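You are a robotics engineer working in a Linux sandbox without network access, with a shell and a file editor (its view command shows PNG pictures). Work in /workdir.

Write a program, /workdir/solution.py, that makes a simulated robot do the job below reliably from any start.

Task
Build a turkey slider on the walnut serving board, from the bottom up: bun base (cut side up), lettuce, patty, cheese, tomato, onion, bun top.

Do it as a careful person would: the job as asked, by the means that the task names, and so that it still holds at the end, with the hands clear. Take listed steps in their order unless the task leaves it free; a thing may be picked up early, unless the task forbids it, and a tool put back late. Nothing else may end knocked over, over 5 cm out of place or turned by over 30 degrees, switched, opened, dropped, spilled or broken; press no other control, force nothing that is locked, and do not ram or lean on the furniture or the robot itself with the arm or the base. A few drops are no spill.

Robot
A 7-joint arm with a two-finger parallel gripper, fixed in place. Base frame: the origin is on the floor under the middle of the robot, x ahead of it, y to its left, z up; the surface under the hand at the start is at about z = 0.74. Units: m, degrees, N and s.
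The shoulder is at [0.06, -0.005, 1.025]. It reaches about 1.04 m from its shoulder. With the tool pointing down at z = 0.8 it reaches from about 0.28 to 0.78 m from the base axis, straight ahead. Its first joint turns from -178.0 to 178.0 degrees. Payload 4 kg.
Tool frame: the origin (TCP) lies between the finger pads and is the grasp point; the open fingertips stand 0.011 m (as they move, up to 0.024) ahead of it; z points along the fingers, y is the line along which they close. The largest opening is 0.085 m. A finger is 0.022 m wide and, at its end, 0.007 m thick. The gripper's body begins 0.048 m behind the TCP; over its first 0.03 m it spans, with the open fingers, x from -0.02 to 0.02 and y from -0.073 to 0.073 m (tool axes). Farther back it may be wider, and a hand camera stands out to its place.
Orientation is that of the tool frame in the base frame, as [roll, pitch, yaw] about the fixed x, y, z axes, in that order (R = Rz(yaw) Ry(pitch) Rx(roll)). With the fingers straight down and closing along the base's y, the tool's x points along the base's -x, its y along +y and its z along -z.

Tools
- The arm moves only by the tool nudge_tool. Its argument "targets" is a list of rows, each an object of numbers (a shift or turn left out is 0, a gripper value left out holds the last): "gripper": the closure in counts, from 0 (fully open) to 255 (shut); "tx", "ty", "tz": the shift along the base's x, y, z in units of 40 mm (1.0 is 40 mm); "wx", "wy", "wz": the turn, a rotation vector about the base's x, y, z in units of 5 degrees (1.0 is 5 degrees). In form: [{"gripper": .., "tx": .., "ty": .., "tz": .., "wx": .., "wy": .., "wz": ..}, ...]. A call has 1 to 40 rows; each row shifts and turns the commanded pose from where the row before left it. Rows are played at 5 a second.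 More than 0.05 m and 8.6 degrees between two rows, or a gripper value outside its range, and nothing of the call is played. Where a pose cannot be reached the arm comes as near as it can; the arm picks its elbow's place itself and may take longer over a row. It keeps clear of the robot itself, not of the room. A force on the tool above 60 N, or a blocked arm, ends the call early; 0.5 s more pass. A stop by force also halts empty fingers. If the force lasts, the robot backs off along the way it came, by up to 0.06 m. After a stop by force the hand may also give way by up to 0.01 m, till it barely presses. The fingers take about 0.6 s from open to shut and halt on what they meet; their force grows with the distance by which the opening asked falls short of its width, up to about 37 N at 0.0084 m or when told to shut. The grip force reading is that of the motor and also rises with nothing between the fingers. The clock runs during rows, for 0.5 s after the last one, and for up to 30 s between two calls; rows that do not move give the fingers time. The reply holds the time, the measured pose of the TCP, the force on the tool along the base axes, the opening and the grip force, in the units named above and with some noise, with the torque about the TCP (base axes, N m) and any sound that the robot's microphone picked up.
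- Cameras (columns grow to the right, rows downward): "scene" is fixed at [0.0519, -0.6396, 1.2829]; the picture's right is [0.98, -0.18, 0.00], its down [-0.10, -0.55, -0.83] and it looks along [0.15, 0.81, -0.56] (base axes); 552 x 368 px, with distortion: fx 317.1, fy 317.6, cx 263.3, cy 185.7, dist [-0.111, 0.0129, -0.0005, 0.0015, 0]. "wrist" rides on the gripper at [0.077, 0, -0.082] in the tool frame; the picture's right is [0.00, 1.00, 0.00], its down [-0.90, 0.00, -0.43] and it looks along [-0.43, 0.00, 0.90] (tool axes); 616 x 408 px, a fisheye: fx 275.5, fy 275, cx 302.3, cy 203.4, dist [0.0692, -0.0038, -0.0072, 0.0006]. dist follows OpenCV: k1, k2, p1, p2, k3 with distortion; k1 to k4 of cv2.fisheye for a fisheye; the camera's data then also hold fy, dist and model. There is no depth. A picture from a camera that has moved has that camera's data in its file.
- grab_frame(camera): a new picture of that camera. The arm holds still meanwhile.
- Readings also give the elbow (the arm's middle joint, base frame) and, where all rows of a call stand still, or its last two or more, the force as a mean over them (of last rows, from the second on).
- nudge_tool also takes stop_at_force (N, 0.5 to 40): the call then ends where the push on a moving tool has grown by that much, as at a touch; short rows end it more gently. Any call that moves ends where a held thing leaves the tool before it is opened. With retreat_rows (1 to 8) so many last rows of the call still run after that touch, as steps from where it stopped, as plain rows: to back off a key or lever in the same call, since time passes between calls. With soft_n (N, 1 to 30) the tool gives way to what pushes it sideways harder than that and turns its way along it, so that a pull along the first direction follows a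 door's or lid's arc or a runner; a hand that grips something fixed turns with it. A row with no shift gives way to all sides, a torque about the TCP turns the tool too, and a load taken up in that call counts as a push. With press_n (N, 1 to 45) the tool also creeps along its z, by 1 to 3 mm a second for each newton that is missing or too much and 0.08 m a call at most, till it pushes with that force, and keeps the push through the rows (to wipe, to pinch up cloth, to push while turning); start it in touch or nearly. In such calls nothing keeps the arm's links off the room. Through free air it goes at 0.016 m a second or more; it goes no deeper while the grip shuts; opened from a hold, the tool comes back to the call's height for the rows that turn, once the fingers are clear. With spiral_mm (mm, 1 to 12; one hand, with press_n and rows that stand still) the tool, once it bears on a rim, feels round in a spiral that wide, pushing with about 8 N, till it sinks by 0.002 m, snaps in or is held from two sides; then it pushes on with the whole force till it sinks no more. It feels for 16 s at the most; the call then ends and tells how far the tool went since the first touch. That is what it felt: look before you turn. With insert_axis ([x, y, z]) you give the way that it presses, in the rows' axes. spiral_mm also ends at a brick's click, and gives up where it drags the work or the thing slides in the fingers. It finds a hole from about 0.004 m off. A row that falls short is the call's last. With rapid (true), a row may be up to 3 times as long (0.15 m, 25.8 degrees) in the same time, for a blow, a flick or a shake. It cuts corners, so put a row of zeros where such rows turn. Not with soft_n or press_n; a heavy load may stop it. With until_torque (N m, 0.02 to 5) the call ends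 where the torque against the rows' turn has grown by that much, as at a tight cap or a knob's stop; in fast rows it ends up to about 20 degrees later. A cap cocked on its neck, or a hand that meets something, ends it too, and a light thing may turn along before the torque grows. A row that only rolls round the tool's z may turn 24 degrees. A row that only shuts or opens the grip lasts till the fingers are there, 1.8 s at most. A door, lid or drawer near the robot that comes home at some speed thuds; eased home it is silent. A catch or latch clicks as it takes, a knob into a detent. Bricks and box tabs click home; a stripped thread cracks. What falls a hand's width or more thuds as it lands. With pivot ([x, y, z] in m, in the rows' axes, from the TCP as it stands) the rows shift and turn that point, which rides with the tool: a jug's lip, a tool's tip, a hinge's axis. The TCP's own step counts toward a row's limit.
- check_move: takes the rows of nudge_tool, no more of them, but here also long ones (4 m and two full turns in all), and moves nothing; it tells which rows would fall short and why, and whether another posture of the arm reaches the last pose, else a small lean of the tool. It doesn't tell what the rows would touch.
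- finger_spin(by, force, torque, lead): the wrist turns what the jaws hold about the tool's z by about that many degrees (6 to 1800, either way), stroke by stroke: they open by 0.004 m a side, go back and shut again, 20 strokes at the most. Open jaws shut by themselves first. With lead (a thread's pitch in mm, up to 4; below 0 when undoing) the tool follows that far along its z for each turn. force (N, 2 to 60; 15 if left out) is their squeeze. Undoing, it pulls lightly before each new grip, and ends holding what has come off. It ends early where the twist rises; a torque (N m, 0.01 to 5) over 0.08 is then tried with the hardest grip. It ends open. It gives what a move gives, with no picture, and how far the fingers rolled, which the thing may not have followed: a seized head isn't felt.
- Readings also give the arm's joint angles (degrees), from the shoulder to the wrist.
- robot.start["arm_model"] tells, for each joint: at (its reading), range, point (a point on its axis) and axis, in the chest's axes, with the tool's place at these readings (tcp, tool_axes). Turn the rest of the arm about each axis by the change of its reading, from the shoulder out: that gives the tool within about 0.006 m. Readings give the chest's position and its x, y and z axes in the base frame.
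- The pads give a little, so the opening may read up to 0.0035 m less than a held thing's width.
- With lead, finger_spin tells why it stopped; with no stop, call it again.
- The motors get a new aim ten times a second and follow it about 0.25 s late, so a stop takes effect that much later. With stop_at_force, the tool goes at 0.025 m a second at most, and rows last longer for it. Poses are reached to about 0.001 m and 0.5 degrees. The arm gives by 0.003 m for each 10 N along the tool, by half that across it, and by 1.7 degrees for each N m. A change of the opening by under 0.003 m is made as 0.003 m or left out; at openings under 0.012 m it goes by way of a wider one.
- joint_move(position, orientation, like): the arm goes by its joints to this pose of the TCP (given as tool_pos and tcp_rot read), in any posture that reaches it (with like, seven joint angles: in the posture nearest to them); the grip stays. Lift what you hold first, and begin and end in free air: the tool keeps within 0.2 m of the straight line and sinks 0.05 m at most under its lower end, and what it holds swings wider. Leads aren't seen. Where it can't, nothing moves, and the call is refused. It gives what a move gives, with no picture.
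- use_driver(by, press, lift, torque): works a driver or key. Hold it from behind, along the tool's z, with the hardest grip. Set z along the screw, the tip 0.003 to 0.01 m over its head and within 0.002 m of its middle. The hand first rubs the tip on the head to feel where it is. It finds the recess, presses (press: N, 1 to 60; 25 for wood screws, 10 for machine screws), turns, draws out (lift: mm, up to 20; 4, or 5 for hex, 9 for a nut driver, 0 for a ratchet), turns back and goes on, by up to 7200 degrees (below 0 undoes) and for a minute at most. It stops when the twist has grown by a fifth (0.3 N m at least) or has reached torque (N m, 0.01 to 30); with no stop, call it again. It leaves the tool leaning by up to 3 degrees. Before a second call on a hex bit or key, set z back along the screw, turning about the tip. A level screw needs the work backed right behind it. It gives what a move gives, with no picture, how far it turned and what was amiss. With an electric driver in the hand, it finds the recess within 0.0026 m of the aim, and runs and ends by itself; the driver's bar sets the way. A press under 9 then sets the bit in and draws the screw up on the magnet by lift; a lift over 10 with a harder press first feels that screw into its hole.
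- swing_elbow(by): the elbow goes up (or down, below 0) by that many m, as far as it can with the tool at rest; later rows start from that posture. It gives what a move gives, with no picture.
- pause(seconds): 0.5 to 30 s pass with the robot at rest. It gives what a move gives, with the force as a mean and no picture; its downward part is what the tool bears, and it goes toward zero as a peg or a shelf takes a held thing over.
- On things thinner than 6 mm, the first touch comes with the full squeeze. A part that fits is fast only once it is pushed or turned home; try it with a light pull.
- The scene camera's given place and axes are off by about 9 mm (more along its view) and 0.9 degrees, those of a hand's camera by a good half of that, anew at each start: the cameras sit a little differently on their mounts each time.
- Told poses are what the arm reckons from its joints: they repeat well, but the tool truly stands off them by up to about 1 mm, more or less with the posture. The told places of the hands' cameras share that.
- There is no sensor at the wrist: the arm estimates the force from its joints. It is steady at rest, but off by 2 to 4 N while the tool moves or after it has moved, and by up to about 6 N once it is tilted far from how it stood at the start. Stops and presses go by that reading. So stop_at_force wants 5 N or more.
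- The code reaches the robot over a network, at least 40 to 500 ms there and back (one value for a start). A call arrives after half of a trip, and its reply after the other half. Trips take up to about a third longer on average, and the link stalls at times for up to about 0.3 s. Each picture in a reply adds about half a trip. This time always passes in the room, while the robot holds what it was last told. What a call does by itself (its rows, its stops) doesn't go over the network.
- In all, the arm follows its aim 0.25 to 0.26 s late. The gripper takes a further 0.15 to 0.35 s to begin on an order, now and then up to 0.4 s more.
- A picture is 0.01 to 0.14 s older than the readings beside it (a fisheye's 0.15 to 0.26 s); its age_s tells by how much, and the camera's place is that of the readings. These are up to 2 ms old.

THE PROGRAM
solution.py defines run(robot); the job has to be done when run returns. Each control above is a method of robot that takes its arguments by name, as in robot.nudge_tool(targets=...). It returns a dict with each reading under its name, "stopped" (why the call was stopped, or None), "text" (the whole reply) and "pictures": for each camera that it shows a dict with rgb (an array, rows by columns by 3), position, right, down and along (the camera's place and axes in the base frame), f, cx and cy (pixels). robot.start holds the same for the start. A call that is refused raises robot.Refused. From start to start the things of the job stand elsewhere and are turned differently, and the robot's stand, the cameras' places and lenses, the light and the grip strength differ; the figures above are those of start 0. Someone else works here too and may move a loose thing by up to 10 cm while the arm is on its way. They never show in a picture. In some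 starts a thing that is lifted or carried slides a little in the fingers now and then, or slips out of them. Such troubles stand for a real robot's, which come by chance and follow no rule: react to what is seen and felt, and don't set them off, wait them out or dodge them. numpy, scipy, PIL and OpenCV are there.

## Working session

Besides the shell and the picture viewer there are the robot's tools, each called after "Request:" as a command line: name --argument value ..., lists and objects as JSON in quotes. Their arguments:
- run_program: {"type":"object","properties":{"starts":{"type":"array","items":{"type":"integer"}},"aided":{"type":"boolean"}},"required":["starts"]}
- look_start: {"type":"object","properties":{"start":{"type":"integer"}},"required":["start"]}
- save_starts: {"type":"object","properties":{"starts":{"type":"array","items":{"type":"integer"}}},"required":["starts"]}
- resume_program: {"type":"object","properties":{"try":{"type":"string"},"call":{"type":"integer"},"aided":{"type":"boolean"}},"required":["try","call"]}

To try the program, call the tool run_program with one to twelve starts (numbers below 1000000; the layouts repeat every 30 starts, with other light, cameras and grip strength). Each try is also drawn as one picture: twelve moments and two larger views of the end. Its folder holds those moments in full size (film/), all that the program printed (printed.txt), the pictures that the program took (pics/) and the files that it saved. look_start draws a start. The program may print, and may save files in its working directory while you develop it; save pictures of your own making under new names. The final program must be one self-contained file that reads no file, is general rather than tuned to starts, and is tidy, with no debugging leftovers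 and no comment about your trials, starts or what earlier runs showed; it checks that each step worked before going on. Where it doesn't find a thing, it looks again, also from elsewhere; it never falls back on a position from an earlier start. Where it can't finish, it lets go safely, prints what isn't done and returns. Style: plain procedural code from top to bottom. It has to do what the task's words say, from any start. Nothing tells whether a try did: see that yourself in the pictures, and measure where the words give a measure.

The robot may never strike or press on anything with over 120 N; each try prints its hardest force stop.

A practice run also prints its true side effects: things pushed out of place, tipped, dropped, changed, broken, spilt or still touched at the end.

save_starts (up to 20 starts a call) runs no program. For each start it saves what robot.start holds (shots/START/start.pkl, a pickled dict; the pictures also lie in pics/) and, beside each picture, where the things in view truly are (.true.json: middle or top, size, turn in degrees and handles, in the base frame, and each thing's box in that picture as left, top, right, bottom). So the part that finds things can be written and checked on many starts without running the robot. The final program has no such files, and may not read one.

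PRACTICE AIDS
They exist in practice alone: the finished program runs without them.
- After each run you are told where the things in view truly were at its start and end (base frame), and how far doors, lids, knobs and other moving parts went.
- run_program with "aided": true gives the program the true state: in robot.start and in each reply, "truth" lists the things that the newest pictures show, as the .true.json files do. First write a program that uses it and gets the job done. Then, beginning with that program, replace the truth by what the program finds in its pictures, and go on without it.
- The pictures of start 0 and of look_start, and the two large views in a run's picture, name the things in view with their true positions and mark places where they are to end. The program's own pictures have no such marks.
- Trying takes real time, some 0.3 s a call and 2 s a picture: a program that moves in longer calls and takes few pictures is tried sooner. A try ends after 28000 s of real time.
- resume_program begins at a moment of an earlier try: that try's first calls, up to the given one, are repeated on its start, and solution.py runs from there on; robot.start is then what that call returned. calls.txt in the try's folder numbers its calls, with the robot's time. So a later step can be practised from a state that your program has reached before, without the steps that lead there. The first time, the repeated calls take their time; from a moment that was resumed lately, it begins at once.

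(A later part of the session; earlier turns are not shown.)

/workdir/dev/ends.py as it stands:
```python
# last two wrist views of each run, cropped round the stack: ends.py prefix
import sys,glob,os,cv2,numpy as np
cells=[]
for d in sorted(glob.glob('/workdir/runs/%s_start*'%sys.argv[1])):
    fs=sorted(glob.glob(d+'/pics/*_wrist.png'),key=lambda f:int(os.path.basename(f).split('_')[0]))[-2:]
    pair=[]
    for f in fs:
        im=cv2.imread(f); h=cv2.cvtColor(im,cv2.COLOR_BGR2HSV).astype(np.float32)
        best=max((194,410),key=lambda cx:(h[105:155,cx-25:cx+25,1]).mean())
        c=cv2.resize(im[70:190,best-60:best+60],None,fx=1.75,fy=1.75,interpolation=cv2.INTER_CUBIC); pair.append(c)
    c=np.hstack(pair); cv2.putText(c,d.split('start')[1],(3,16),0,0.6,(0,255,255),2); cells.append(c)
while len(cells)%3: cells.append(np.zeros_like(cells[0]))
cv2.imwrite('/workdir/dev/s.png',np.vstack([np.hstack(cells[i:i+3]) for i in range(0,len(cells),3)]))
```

Request:
run_program --starts '[425,431,438,444,457,463,469,472,486,490,501,508]'

```text
start 425: the program ran to its end; ended at 384 s after 186 calls; force stops 0; side effects: none; picture: runs/033_start425/film.png
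truly, at the start (base frame, m): bun base middle [0.44, 0.209, 0.757]; lettuce leaf middle [0.503, 0.284, 0.75], its own corners [[0.484, 0.317, 0.751], [0.473, 0.263, 0.751], [0.522, 0.251, 0.751], [0.535, 0.306, 0.751]], 100% lying open; fried turkey patty middle [0.517, -0.303, 0.756]; cheese slice middle [0.418, -0.301, 0.75], its own corners [[0.389, -0.277, 0.75], [0.394, -0.33, 0.75], [0.448, -0.326, 0.75], [0.443, -0.271, 0.75]], 100% lying open; tomato slice middle [0.7, 0.067, 0.745]; red onion slice middle [0.588, -0.139, 0.749]; bun top middle [0.689, -0.122, 0.752]; walnut serving board middle [0.52, 0.006, 0.748], turned 19.0 degrees; prep board middle [0.546, 0.231, 0.744], turned -93.0 degrees
truly, at the end (base frame, m): bun base middle [0.52, 0.007, 0.765]; lettuce leaf middle [0.52, 0.007, 0.774], its own corners [[0.547, 0.034, 0.775], [0.492, 0.03, 0.775], [0.494, -0.02, 0.775], [0.55, -0.018, 0.774]], 100% lying open; fried turkey patty middle [0.519, 0.007, 0.781]; cheese slice middle [0.52, 0.004, 0.791], its own corners [[0.494, -0.022, 0.795], [0.548, -0.021, 0.793], [0.548, 0.03, 0.793], [0.493, 0.03, 0.793]], 99% lying open; tomato slice middle [0.519, 0.005, 0.799]; bun top middle [0.52, 0.004, 0.823]; walnut serving board middle [0.52, 0.006, 0.748], turned 19.0 degrees; prep board middle [0.546, 0.231, 0.744], turned -93.0 degrees; prep board middle [0.47, -0.253, 0.744], turned -93.0 degrees
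The slider is built.

start 431: the program ran to its end; ended at 386 s after 187 calls; force stops 0; side effects: none; picture: runs/033_start431/film.png
truly, at the start (base frame, m): bun base middle [0.665, -0.063, 0.749]; lettuce leaf middle [0.548, 0.254, 0.75], its own corners [[0.523, 0.283, 0.751], [0.523, 0.227, 0.751], [0.573, 0.226, 0.751], [0.575, 0.282, 0.751]], 100% lying open; fried turkey patty middle [0.424, -0.161, 0.747]; cheese slice middle [0.488, -0.358, 0.75], its own corners [[0.471, -0.324, 0.75], [0.454, -0.375, 0.75], [0.505, -0.393, 0.75], [0.523, -0.341, 0.75]], 100% lying open; tomato slice middle [0.721, 0.04, 0.745]; red onion slice middle [0.695, -0.271, 0.751]; bun top middle [0.588, -0.236, 0.761]; walnut serving board middle [0.514, -0.011, 0.748], turned -172.0 degrees; prep board middle [0.555, -0.336, 0.744], turned -117.0 degrees
truly, at the end (base frame, m): bun base middle [0.512, -0.01, 0.765]; lettuce leaf middle [0.512, -0.009, 0.774], its own corners [[0.486, 0.019, 0.775], [0.488, -0.036, 0.776], [0.538, -0.036, 0.775], [0.538, 0.02, 0.775]], 100% lying open; fried turkey patty middle [0.513, -0.008, 0.781]; cheese slice middle [0.513, -0.009, 0.79], its own corners [[0.486, 0.017, 0.788], [0.485, -0.034, 0.788], [0.539, -0.036, 0.788], [0.54, 0.018, 0.788]], 100% lying open; tomato slice middle [0.513, -0.009, 0.797]; bun top middle [0.513, -0.006, 0.822]; walnut serving board middle [0.514, -0.011, 0.748], turned -172.0 degrees; prep board middle [0.556, -0.336, 0.744], turned -117.0 degrees; prep board middle [0.601, 0.212, 0.744], turned -81.0 degrees; recipe card middle [0.883, -0.032, 0.873], turned -93.0 degrees
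The slider is built.

start 438: the program ran to its end; ended at 368 s after 187 calls; force stops 0; side effects: none; picture: runs/033_start438/film.png
truly, at the start (base frame, m): bun base middle [0.656, 0.37, 0.755]; lettuce leaf middle [0.485, 0.347, 0.75], its own corners [[0.451, 0.364, 0.751], [0.472, 0.313, 0.751], [0.518, 0.331, 0.751], [0.499, 0.383, 0.751]], 100% lying open; fried turkey patty middle [0.538, -0.12, 0.756]; cheese slice middle [0.495, -0.297, 0.75], its own corners [[0.457, -0.295, 0.75], [0.493, -0.335, 0.75], [0.533, -0.299, 0.75], [0.497, -0.258, 0.75]], 100% lying open; tomato slice middle [0.549, 0.174, 0.75]; red onion slice middle [0.74, -0.225, 0.744]; bun top middle [0.717, -0.063, 0.752]; walnut serving board middle [0.546, 0.045, 0.748], turned -168.0 degrees; prep board middle [0.55, 0.327, 0.744], turned -59.0 degrees; prep board middle [0.508, -0.228, 0.744], turned -56.0 degrees
truly, at the end (base frame, m): bun base middle [0.543, 0.046, 0.765]; lettuce leaf middle [0.545, 0.045, 0.774], its own corners [[0.518, 0.072, 0.774], [0.521, 0.017, 0.775], [0.571, 0.019, 0.775], [0.57, 0.074, 0.777]], 100% lying open; fried turkey patty middle [0.542, 0.045, 0.781]; cheese slice middle [0.543, 0.046, 0.79], its own corners [[0.518, 0.018, 0.79], [0.571, 0.022, 0.787], [0.567, 0.074, 0.787], [0.513, 0.069, 0.788]], 100% lying open; tomato slice middle [0.544, 0.045, 0.799]; bun top middle [0.543, 0.043, 0.823]; walnut serving board middle [0.546, 0.045, 0.748], turned -168.0 degrees; prep board middle [0.55, 0.328, 0.744], turned -59.0 degrees; prep board middle [0.508, -0.229, 0.744], turned -56.0 degrees; recipe card middle [0.895, 0.044, 0.873], turned -93.0 degrees
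The slider is built.

start 444: the program ran to its end; ended at 420 s after 185 calls; force stops 0; side effects: none; picture: runs/033_start444/film.png
truly, at the start (base frame, m): bun base middle [0.566, 0.424, 0.758]; lettuce leaf middle [0.465, 0.35, 0.75], its own corners [[0.436, 0.375, 0.751], [0.444, 0.32, 0.751], [0.494, 0.326, 0.751], [0.488, 0.381, 0.751]], 100% lying open; fried turkey patty middle [0.594, -0.172, 0.756]; cheese slice middle [0.531, -0.288, 0.75], its own corners [[0.496, -0.274, 0.75], [0.518, -0.323, 0.75], [0.567, -0.302, 0.75], [0.545, -0.252, 0.75]], 100% lying open; tomato slice middle [0.591, 0.323, 0.753]; red onion slice middle [0.755, -0.359, 0.744]; bun top middle [0.682, -0.018, 0.752]; walnut serving board middle [0.516, 0.048, 0.748], turned 60.0 degrees; prep board middle [0.566, -0.226, 0.744], turned -74.0 degrees
truly, at the end (base frame, m): bun base middle [0.514, 0.048, 0.765]; lettuce leaf middle [0.515, 0.048, 0.774], its own corners [[0.487, 0.074, 0.775], [0.492, 0.019, 0.773], [0.542, 0.023, 0.773], [0.538, 0.078, 0.777]], 100% lying open; fried turkey patty middle [0.514, 0.048, 0.781]; cheese slice middle [0.514, 0.049, 0.791], its own corners [[0.491, 0.02, 0.794], [0.544, 0.028, 0.793], [0.537, 0.078, 0.794], [0.483, 0.071, 0.793]], 100% lying open; tomato slice middle [0.514, 0.049, 0.798]; bun top middle [0.516, 0.047, 0.823]; walnut serving board middle [0.516, 0.048, 0.748], turned 60.0 degrees; prep board middle [0.566, -0.225, 0.744], turned -74.0 degrees; recipe card middle [0.889, 0.017, 0.873], turned -88.0 degrees; prep board middle [0.523, 0.315, 0.744], turned -73.0 degrees
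The slider is built.

start 457: the program ran to its end; ended at 368 s after 185 calls; force stops 0; side effects: none; picture: runs/033_start457/film.png
truly, at the start (base frame, m): bun base middle [0.37, 0.325, 0.749]; lettuce leaf middle [0.591, 0.471, 0.75], its own corners [[0.575, 0.506, 0.751], [0.558, 0.453, 0.751], [0.606, 0.437, 0.751], [0.624, 0.49, 0.751]], 100% lying open; fried turkey patty middle [0.718, 0.167, 0.747]; cheese slice middle [0.535, -0.169, 0.75], its own corners [[0.507, -0.143, 0.75], [0.509, -0.196, 0.75], [0.563, -0.195, 0.75], [0.561, -0.14, 0.75]], 100% lying open; tomato slice middle [0.652, 0.298, 0.753]; red onion slice middle [0.655, -0.122, 0.753]; bun top middle [0.507, -0.023, 0.761]; walnut serving board middle [0.47, 0.132, 0.748], turned 56.0 degrees; prep board middle [0.628, 0.415, 0.744], turned -99.0 degrees
truly, at the end (base frame, m): bun base middle [0.471, 0.133, 0.765]; lettuce leaf middle [0.471, 0.133, 0.774], its own corners [[0.49, 0.166, 0.775], [0.438, 0.148, 0.776], [0.452, 0.101, 0.776], [0.506, 0.117, 0.775]], 100% lying open; fried turkey patty middle [0.472, 0.133, 0.781]; cheese slice middle [0.469, 0.133, 0.792], its own corners [[0.435, 0.146, 0.793], [0.453, 0.1, 0.792], [0.503, 0.12, 0.796], [0.485, 0.167, 0.794]], 100% lying open; tomato slice middle [0.471, 0.134, 0.8]; bun top middle [0.471, 0.133, 0.824]; walnut serving board middle [0.47, 0.132, 0.748], turned 56.0 degrees; prep board middle [0.59, -0.123, 0.744], turned -96.0 degrees
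The slider is built.

start 463: the program ran to its end; ended at 378 s after 186 calls; force stops 0; side effects: none; picture: runs/033_start463/film.png
truly, at the start (base frame, m): bun base middle [0.457, 0.308, 0.755]; lettuce leaf middle [0.531, 0.432, 0.75], its own corners [[0.513, 0.465, 0.751], [0.5, 0.411, 0.751], [0.549, 0.399, 0.751], [0.563, 0.453, 0.751]], 100% lying open; fried turkey patty middle [0.597, -0.095, 0.756]; cheese slice middle [0.619, -0.209, 0.75], its own corners [[0.587, -0.188, 0.75], [0.597, -0.241, 0.75], [0.65, -0.231, 0.75], [0.641, -0.178, 0.75]], 100% lying open; tomato slice middle [0.741, 0.032, 0.745]; red onion slice middle [0.727, -0.069, 0.753]; bun top middle [0.707, -0.245, 0.761]; walnut serving board middle [0.58, 0.137, 0.748], turned -81.0 degrees; prep board middle [0.572, 0.379, 0.744], turned -94.0 degrees
truly, at the end (base frame, m): bun base middle [0.58, 0.138, 0.765]; lettuce leaf middle [0.58, 0.138, 0.774], its own corners [[0.599, 0.172, 0.775], [0.547, 0.153, 0.777], [0.562, 0.106, 0.775], [0.615, 0.123, 0.776]], 100% lying open; fried turkey patty middle [0.581, 0.138, 0.781]; cheese slice middle [0.58, 0.139, 0.792], its own corners [[0.547, 0.155, 0.794], [0.562, 0.108, 0.794], [0.613, 0.123, 0.796], [0.599, 0.172, 0.792]], 100% lying open; tomato slice middle [0.58, 0.139, 0.799]; bun top middle [0.58, 0.138, 0.824]; walnut serving board middle [0.58, 0.137, 0.748], turned -81.0 degrees; prep board middle [0.573, 0.378, 0.744], turned -94.0 degrees
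The slider is built.

start 469: the program ran to its end; ended at 444 s after 185 calls; force stops 0; side effects: none; picture: runs/033_start469/film.png
truly, at the start (base frame, m): bun base middle [0.636, 0.089, 0.754]; lettuce leaf middle [0.504, 0.258, 0.75], its own corners [[0.48, 0.288, 0.751], [0.478, 0.232, 0.751], [0.528, 0.229, 0.751], [0.532, 0.284, 0.751]], 100% lying open; fried turkey patty middle [0.707, -0.024, 0.747]; cheese slice middle [0.573, -0.362, 0.75], its own corners [[0.541, -0.342, 0.75], [0.554, -0.394, 0.75], [0.606, -0.382, 0.75], [0.594, -0.329, 0.75]], 100% lying open; tomato slice middle [0.628, 0.209, 0.753]; red onion slice middle [0.72, -0.244, 0.751]; bun top middle [0.741, -0.128, 0.752]; walnut serving board middle [0.474, -0.056, 0.748], turned -67.0 degrees; prep board middle [0.618, -0.307, 0.744], turned -85.0 degrees
truly, at the end (base frame, m): bun base middle [0.474, -0.057, 0.765]; lettuce leaf middle [0.474, -0.057, 0.774], its own corners [[0.452, -0.026, 0.774], [0.446, -0.081, 0.776], [0.495, -0.087, 0.777], [0.503, -0.033, 0.775]], 100% lying open; fried turkey patty middle [0.474, -0.056, 0.781]; cheese slice middle [0.474, -0.057, 0.79], its own corners [[0.444, -0.08, 0.789], [0.497, -0.087, 0.787], [0.504, -0.034, 0.789], [0.45, -0.027, 0.788]], 100% lying open; tomato slice middle [0.474, -0.058, 0.797]; bun top middle [0.474, -0.057, 0.821]; walnut serving board middle [0.474, -0.056, 0.748], turned -67.0 degrees; prep board middle [0.554, 0.213, 0.744], turned -84.0 degrees
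The slider is built.

start 472: the program ran to its end; ended at 437 s after 187 calls; force stops 0; side effects: none; picture: runs/033_start472/film.png
truly, at the start (base frame, m): bun base middle [0.532, 0.327, 0.758]; lettuce leaf middle [0.527, 0.44, 0.75], its own corners [[0.524, 0.478, 0.751], [0.491, 0.433, 0.751], [0.531, 0.403, 0.751], [0.565, 0.447, 0.751]], 100% lying open; fried turkey patty middle [0.394, -0.011, 0.747]; cheese slice middle [0.564, -0.206, 0.75], its own corners [[0.532, -0.185, 0.75], [0.543, -0.238, 0.75], [0.596, -0.228, 0.75], [0.585, -0.174, 0.75]], 100% lying open; tomato slice middle [0.629, 0.458, 0.753]; red onion slice middle [0.509, 0.13, 0.744]; bun top middle [0.692, -0.245, 0.761]; walnut serving board middle [0.679, 0.131, 0.748], turned 179.0 degrees; prep board middle [0.611, -0.153, 0.744], turned -87.0 degrees
truly, at the end (base frame, m): bun base middle [0.679, 0.132, 0.765]; lettuce leaf middle [0.678, 0.131, 0.774], its own corners [[0.701, 0.162, 0.775], [0.646, 0.15, 0.776], [0.656, 0.101, 0.775], [0.711, 0.111, 0.776]], 100% lying open; fried turkey patty middle [0.68, 0.132, 0.781]; cheese slice middle [0.678, 0.132, 0.79], its own corners [[0.646, 0.152, 0.788], [0.659, 0.1, 0.789], [0.711, 0.113, 0.788], [0.699, 0.163, 0.788]], 100% lying open; tomato slice middle [0.677, 0.132, 0.799]; bun top middle [0.678, 0.133, 0.823]; walnut serving board middle [0.679, 0.131, 0.748], turned 179.0 degrees; prep board middle [0.611, -0.153, 0.744], turned -87.0 degrees; recipe card middle [0.891, 0.079, 0.873], turned -91.0 degrees; prep board middle [0.545, 0.375, 0.744], turned -117.0 degrees
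The slider is built.

start 486: the program ran to its end; ended at 396 s after 185 calls; force stops 0; side effects: none; picture: runs/033_start486/film.png
truly, at the start (base frame, m): bun base middle [0.45, 0.222, 0.755]; lettuce leaf middle [0.51, 0.325, 0.75], its own corners [[0.487, 0.356, 0.751], [0.482, 0.3, 0.751], [0.531, 0.295, 0.751], [0.538, 0.35, 0.751]], 100% lying open; fried turkey patty middle [0.565, -0.362, 0.756]; cheese slice middle [0.484, -0.308, 0.75], its own corners [[0.456, -0.282, 0.75], [0.459, -0.336, 0.75], [0.513, -0.334, 0.75], [0.511, -0.279, 0.75]], 100% lying open; tomato slice middle [0.61, 0.198, 0.753]; red onion slice middle [0.709, -0.011, 0.744]; bun top middle [0.585, -0.243, 0.761]; walnut serving board middle [0.518, -0.022, 0.748], turned -118.0 degrees; prep board middle [0.539, -0.263, 0.744], turned -96.0 degrees; recipe card middle [0.906, 0.001, 0.873], turned -90.0 degrees
truly, at the end (base frame, m): bun base middle [0.517, -0.021, 0.765]; lettuce leaf middle [0.516, -0.021, 0.774], its own corners [[0.492, 0.009, 0.774], [0.49, -0.046, 0.777], [0.539, -0.049, 0.775], [0.544, 0.006, 0.776]], 100% lying open; fried turkey patty middle [0.517, -0.019, 0.781]; cheese slice middle [0.515, -0.022, 0.79], its own corners [[0.486, 0.001, 0.789], [0.49, -0.048, 0.786], [0.543, -0.047, 0.79], [0.54, 0.006, 0.79]], 100% lying open; tomato slice middle [0.517, -0.018, 0.799]; bun top middle [0.517, -0.015, 0.823]; walnut serving board middle [0.518, -0.022, 0.748], turned -118.0 degrees; prep board middle [0.558, 0.277, 0.744], turned -86.0 degrees; prep board middle [0.539, -0.264, 0.744], turned -96.0 degrees
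The slider is built.

start 490: the program ran to its end; ended at 397 s after 186 calls; force stops 0; side effects: none; picture: runs/033_start490/film.png
truly, at the start (base frame, m): bun base middle [0.387, 0.222, 0.749]; lettuce leaf middle [0.547, 0.376, 0.75], its own corners [[0.532, 0.411, 0.751], [0.514, 0.358, 0.751], [0.562, 0.342, 0.751], [0.581, 0.394, 0.751]], 100% lying open; fried turkey patty middle [0.363, -0.174, 0.747]; cheese slice middle [0.501, -0.248, 0.75], its own corners [[0.472, -0.223, 0.75], [0.476, -0.277, 0.75], [0.53, -0.273, 0.75], [0.526, -0.218, 0.75]], 100% lying open; tomato slice middle [0.658, 0.216, 0.753]; red onion slice middle [0.741, -0.31, 0.744]; bun top middle [0.689, 0.071, 0.752]; walnut serving board middle [0.505, 0.063, 0.748], turned -39.0 degrees; prep board middle [0.584, 0.319, 0.744], turned -99.0 degrees
truly, at the end (base frame, m): bun base middle [0.504, 0.064, 0.765]; lettuce leaf middle [0.502, 0.065, 0.774], its own corners [[0.527, 0.094, 0.775], [0.472, 0.085, 0.775], [0.479, 0.036, 0.775], [0.534, 0.043, 0.776]], 100% lying open; fried turkey patty middle [0.503, 0.065, 0.781]; cheese slice middle [0.503, 0.064, 0.791], its own corners [[0.471, 0.082, 0.79], [0.482, 0.034, 0.793], [0.535, 0.043, 0.79], [0.523, 0.096, 0.793]], 100% lying open; tomato slice middle [0.504, 0.067, 0.798]; bun top middle [0.504, 0.063, 0.823]; walnut serving board middle [0.505, 0.063, 0.748], turned -39.0 degrees; prep board middle [0.553, -0.201, 0.744], turned -93.0 degrees; prep board middle [0.584, 0.319, 0.744], turned -99.0 degrees
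The slider is built.

start 501: the program ran to its end; ended at 367 s after 185 calls; force stops 0; side effects: none; picture: runs/033_start501/film.png
truly, at the start (base frame, m): bun base middle [0.514, 0.318, 0.758]; lettuce leaf middle [0.591, 0.406, 0.75], its own corners [[0.581, 0.443, 0.751], [0.556, 0.393, 0.751], [0.6, 0.37, 0.751], [0.627, 0.42, 0.751]], 100% lying open; fried turkey patty middle [0.466, -0.038, 0.747]; cheese slice middle [0.547, -0.216, 0.75], its own corners [[0.526, -0.184, 0.75], [0.515, -0.237, 0.75], [0.568, -0.248, 0.75], [0.579, -0.195, 0.75]], 100% lying open; tomato slice middle [0.682, 0.329, 0.753]; red onion slice middle [0.419, 0.144, 0.744]; bun top middle [0.706, 0.072, 0.752]; walnut serving board middle [0.569, 0.1, 0.748], turned -90.0 degrees; prep board middle [0.611, -0.186, 0.744], turned -110.0 degrees
truly, at the end (base frame, m): bun base middle [0.569, 0.099, 0.765]; lettuce leaf middle [0.57, 0.099, 0.774], its own corners [[0.592, 0.13, 0.775], [0.538, 0.118, 0.776], [0.548, 0.069, 0.775], [0.602, 0.08, 0.776]], 100% lying open; fried turkey patty middle [0.569, 0.099, 0.781]; cheese slice middle [0.568, 0.1, 0.791], its own corners [[0.536, 0.117, 0.793], [0.549, 0.069, 0.791], [0.601, 0.082, 0.793], [0.587, 0.132, 0.79]], 100% lying open; tomato slice middle [0.569, 0.099, 0.799]; bun top middle [0.571, 0.098, 0.824]; walnut serving board middle [0.569, 0.1, 0.748], turned -90.0 degrees; prep board middle [0.619, 0.345, 0.744], turned -107.0 degrees; recipe card middle [0.877, 0.013, 0.873], turned -95.0 degrees
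The slider is built.

start 508: the program ran to its end; ended at 404 s after 185 calls; force stops 0; side effects: none; picture: runs/033_start508/film.png
truly, at the start (base frame, m): bun base middle [0.638, 0.315, 0.758]; lettuce leaf middle [0.497, 0.38, 0.75], its own corners [[0.471, 0.409, 0.751], [0.473, 0.353, 0.751], [0.523, 0.353, 0.751], [0.523, 0.409, 0.751]], 100% lying open; fried turkey patty middle [0.655, 0.055, 0.747]; cheese slice middle [0.537, -0.28, 0.75], its own corners [[0.51, -0.253, 0.75], [0.511, -0.307, 0.75], [0.565, -0.306, 0.75], [0.564, -0.252, 0.75]], 100% lying open; tomato slice middle [0.555, 0.448, 0.753]; red onion slice middle [0.677, -0.216, 0.753]; bun top middle [0.705, -0.12, 0.757]; walnut serving board middle [0.493, 0.037, 0.748], turned 57.0 degrees; prep board middle [0.593, -0.236, 0.744], turned -97.0 degrees
truly, at the end (base frame, m): bun base middle [0.493, 0.038, 0.765]; lettuce leaf middle [0.493, 0.038, 0.774], its own corners [[0.464, 0.064, 0.774], [0.471, 0.009, 0.777], [0.52, 0.014, 0.774], [0.515, 0.069, 0.777]], 100% lying open; fried turkey patty middle [0.493, 0.038, 0.781]; cheese slice middle [0.493, 0.041, 0.791], its own corners [[0.463, 0.062, 0.793], [0.469, 0.013, 0.794], [0.523, 0.019, 0.794], [0.516, 0.07, 0.791]], 100% lying open; tomato slice middle [0.493, 0.04, 0.799]; bun top middle [0.494, 0.038, 0.823]; walnut serving board middle [0.493, 0.037, 0.748], turned 57.0 degrees; prep board middle [0.55, 0.342, 0.744], turned -79.0 degrees
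The slider is built.
```

```bash
cd /workdir && cmp solution.py dev/final_033.py && echo same && wc -l solution.py && python3 dev/ends.py 033 && ls dev/s.png
```

```text
same
1184 solution.py
dev/s.png
```

View /workdir/dev/s.png

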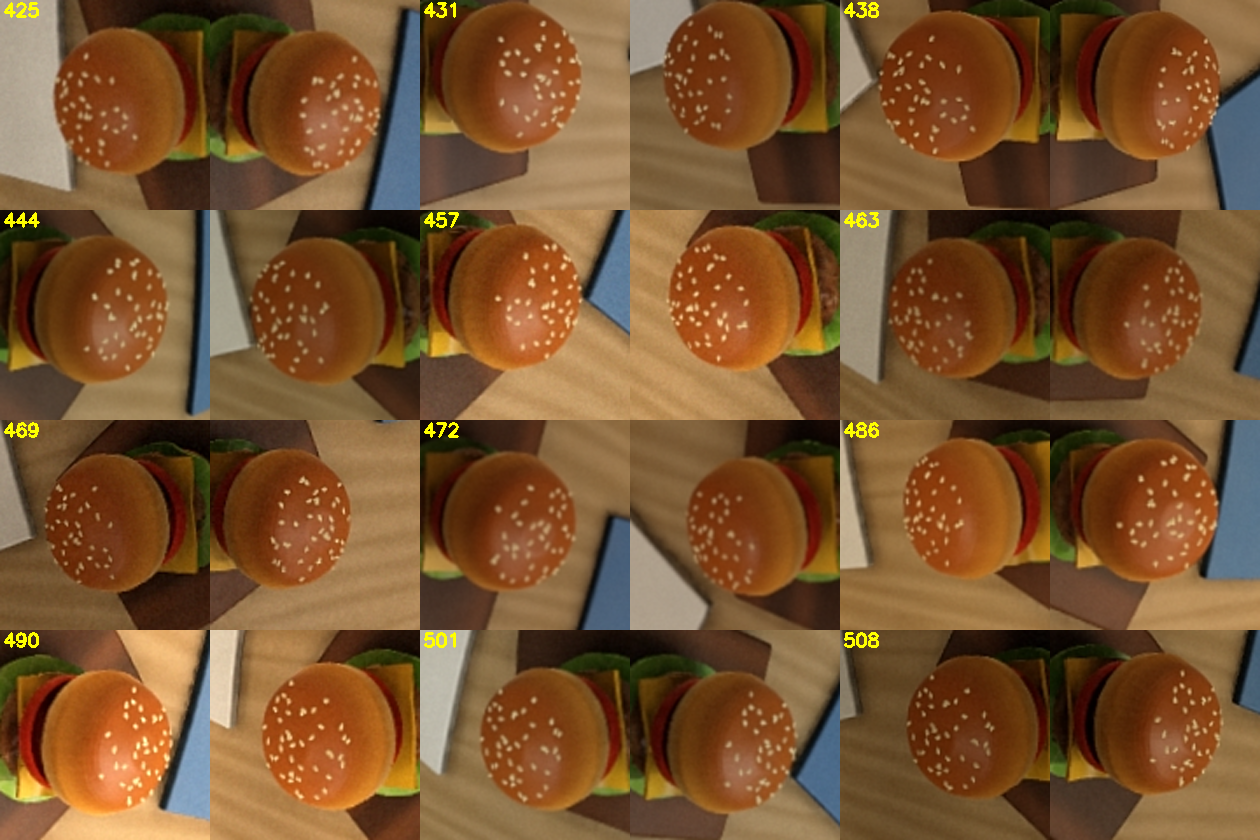

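```bash
cd /workdir && python3 -m py_compile solution.py && echo compiles; grep -nE "open\(|imwrite|imread|pickle|truth|\.save|np\.load|start [0-9]|trial|debug|TODO" solution.py; grep -nE "^(import|from) " solution.py; sed -n 1,30p solution.py
```

```text
compiles
6:import itertools
8:import cv2
9:import numpy as np
10:from scipy.optimize import least_squares
11:from scipy.spatial.transform import Rotation
"""Build a turkey slider on the walnut serving board, guided by the wrist camera.

A pose is a pair (position, axes): the TCP and a matrix whose columns are the tool's axes.
Lengths are in metres and angles in degrees.
"""
import itertools

import cv2
import numpy as np
from scipy.optimize import least_squares
from scipy.spatial.transform import Rotation

UP = np.array([0.0, 0.0, 1.0])
TABLE = 0.74
WORKSPACE = np.array([[0.24, -0.52], [0.98, 0.70]])

SHOULDER = np.array([0.06, -0.005, 1.025])
WRIST_TO_TCP = 0.31
WRIST_RANGE = (0.27, 0.722)
CAMERA = np.array([0.077, 0.0, -0.082])
FULL_OPENING = 0.085
HOVER = 0.075
SHEET_OPENING, FOLD_OPENING = 0.029, 0.013
ATTEMPTS = 45

# The layers from the bottom up. "grip" is the opening that holds one without denting it,
# "slack" how far off the stack's middle it may come to lie.
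LAYERS = {
    "bun base": dict(radius=0.0296, height=0.017, grip=0.0522, slack=0.015),
    "lettuce": dict(radius=0.031, height=0.0015, grip=0.0018, slack=0.005),
```

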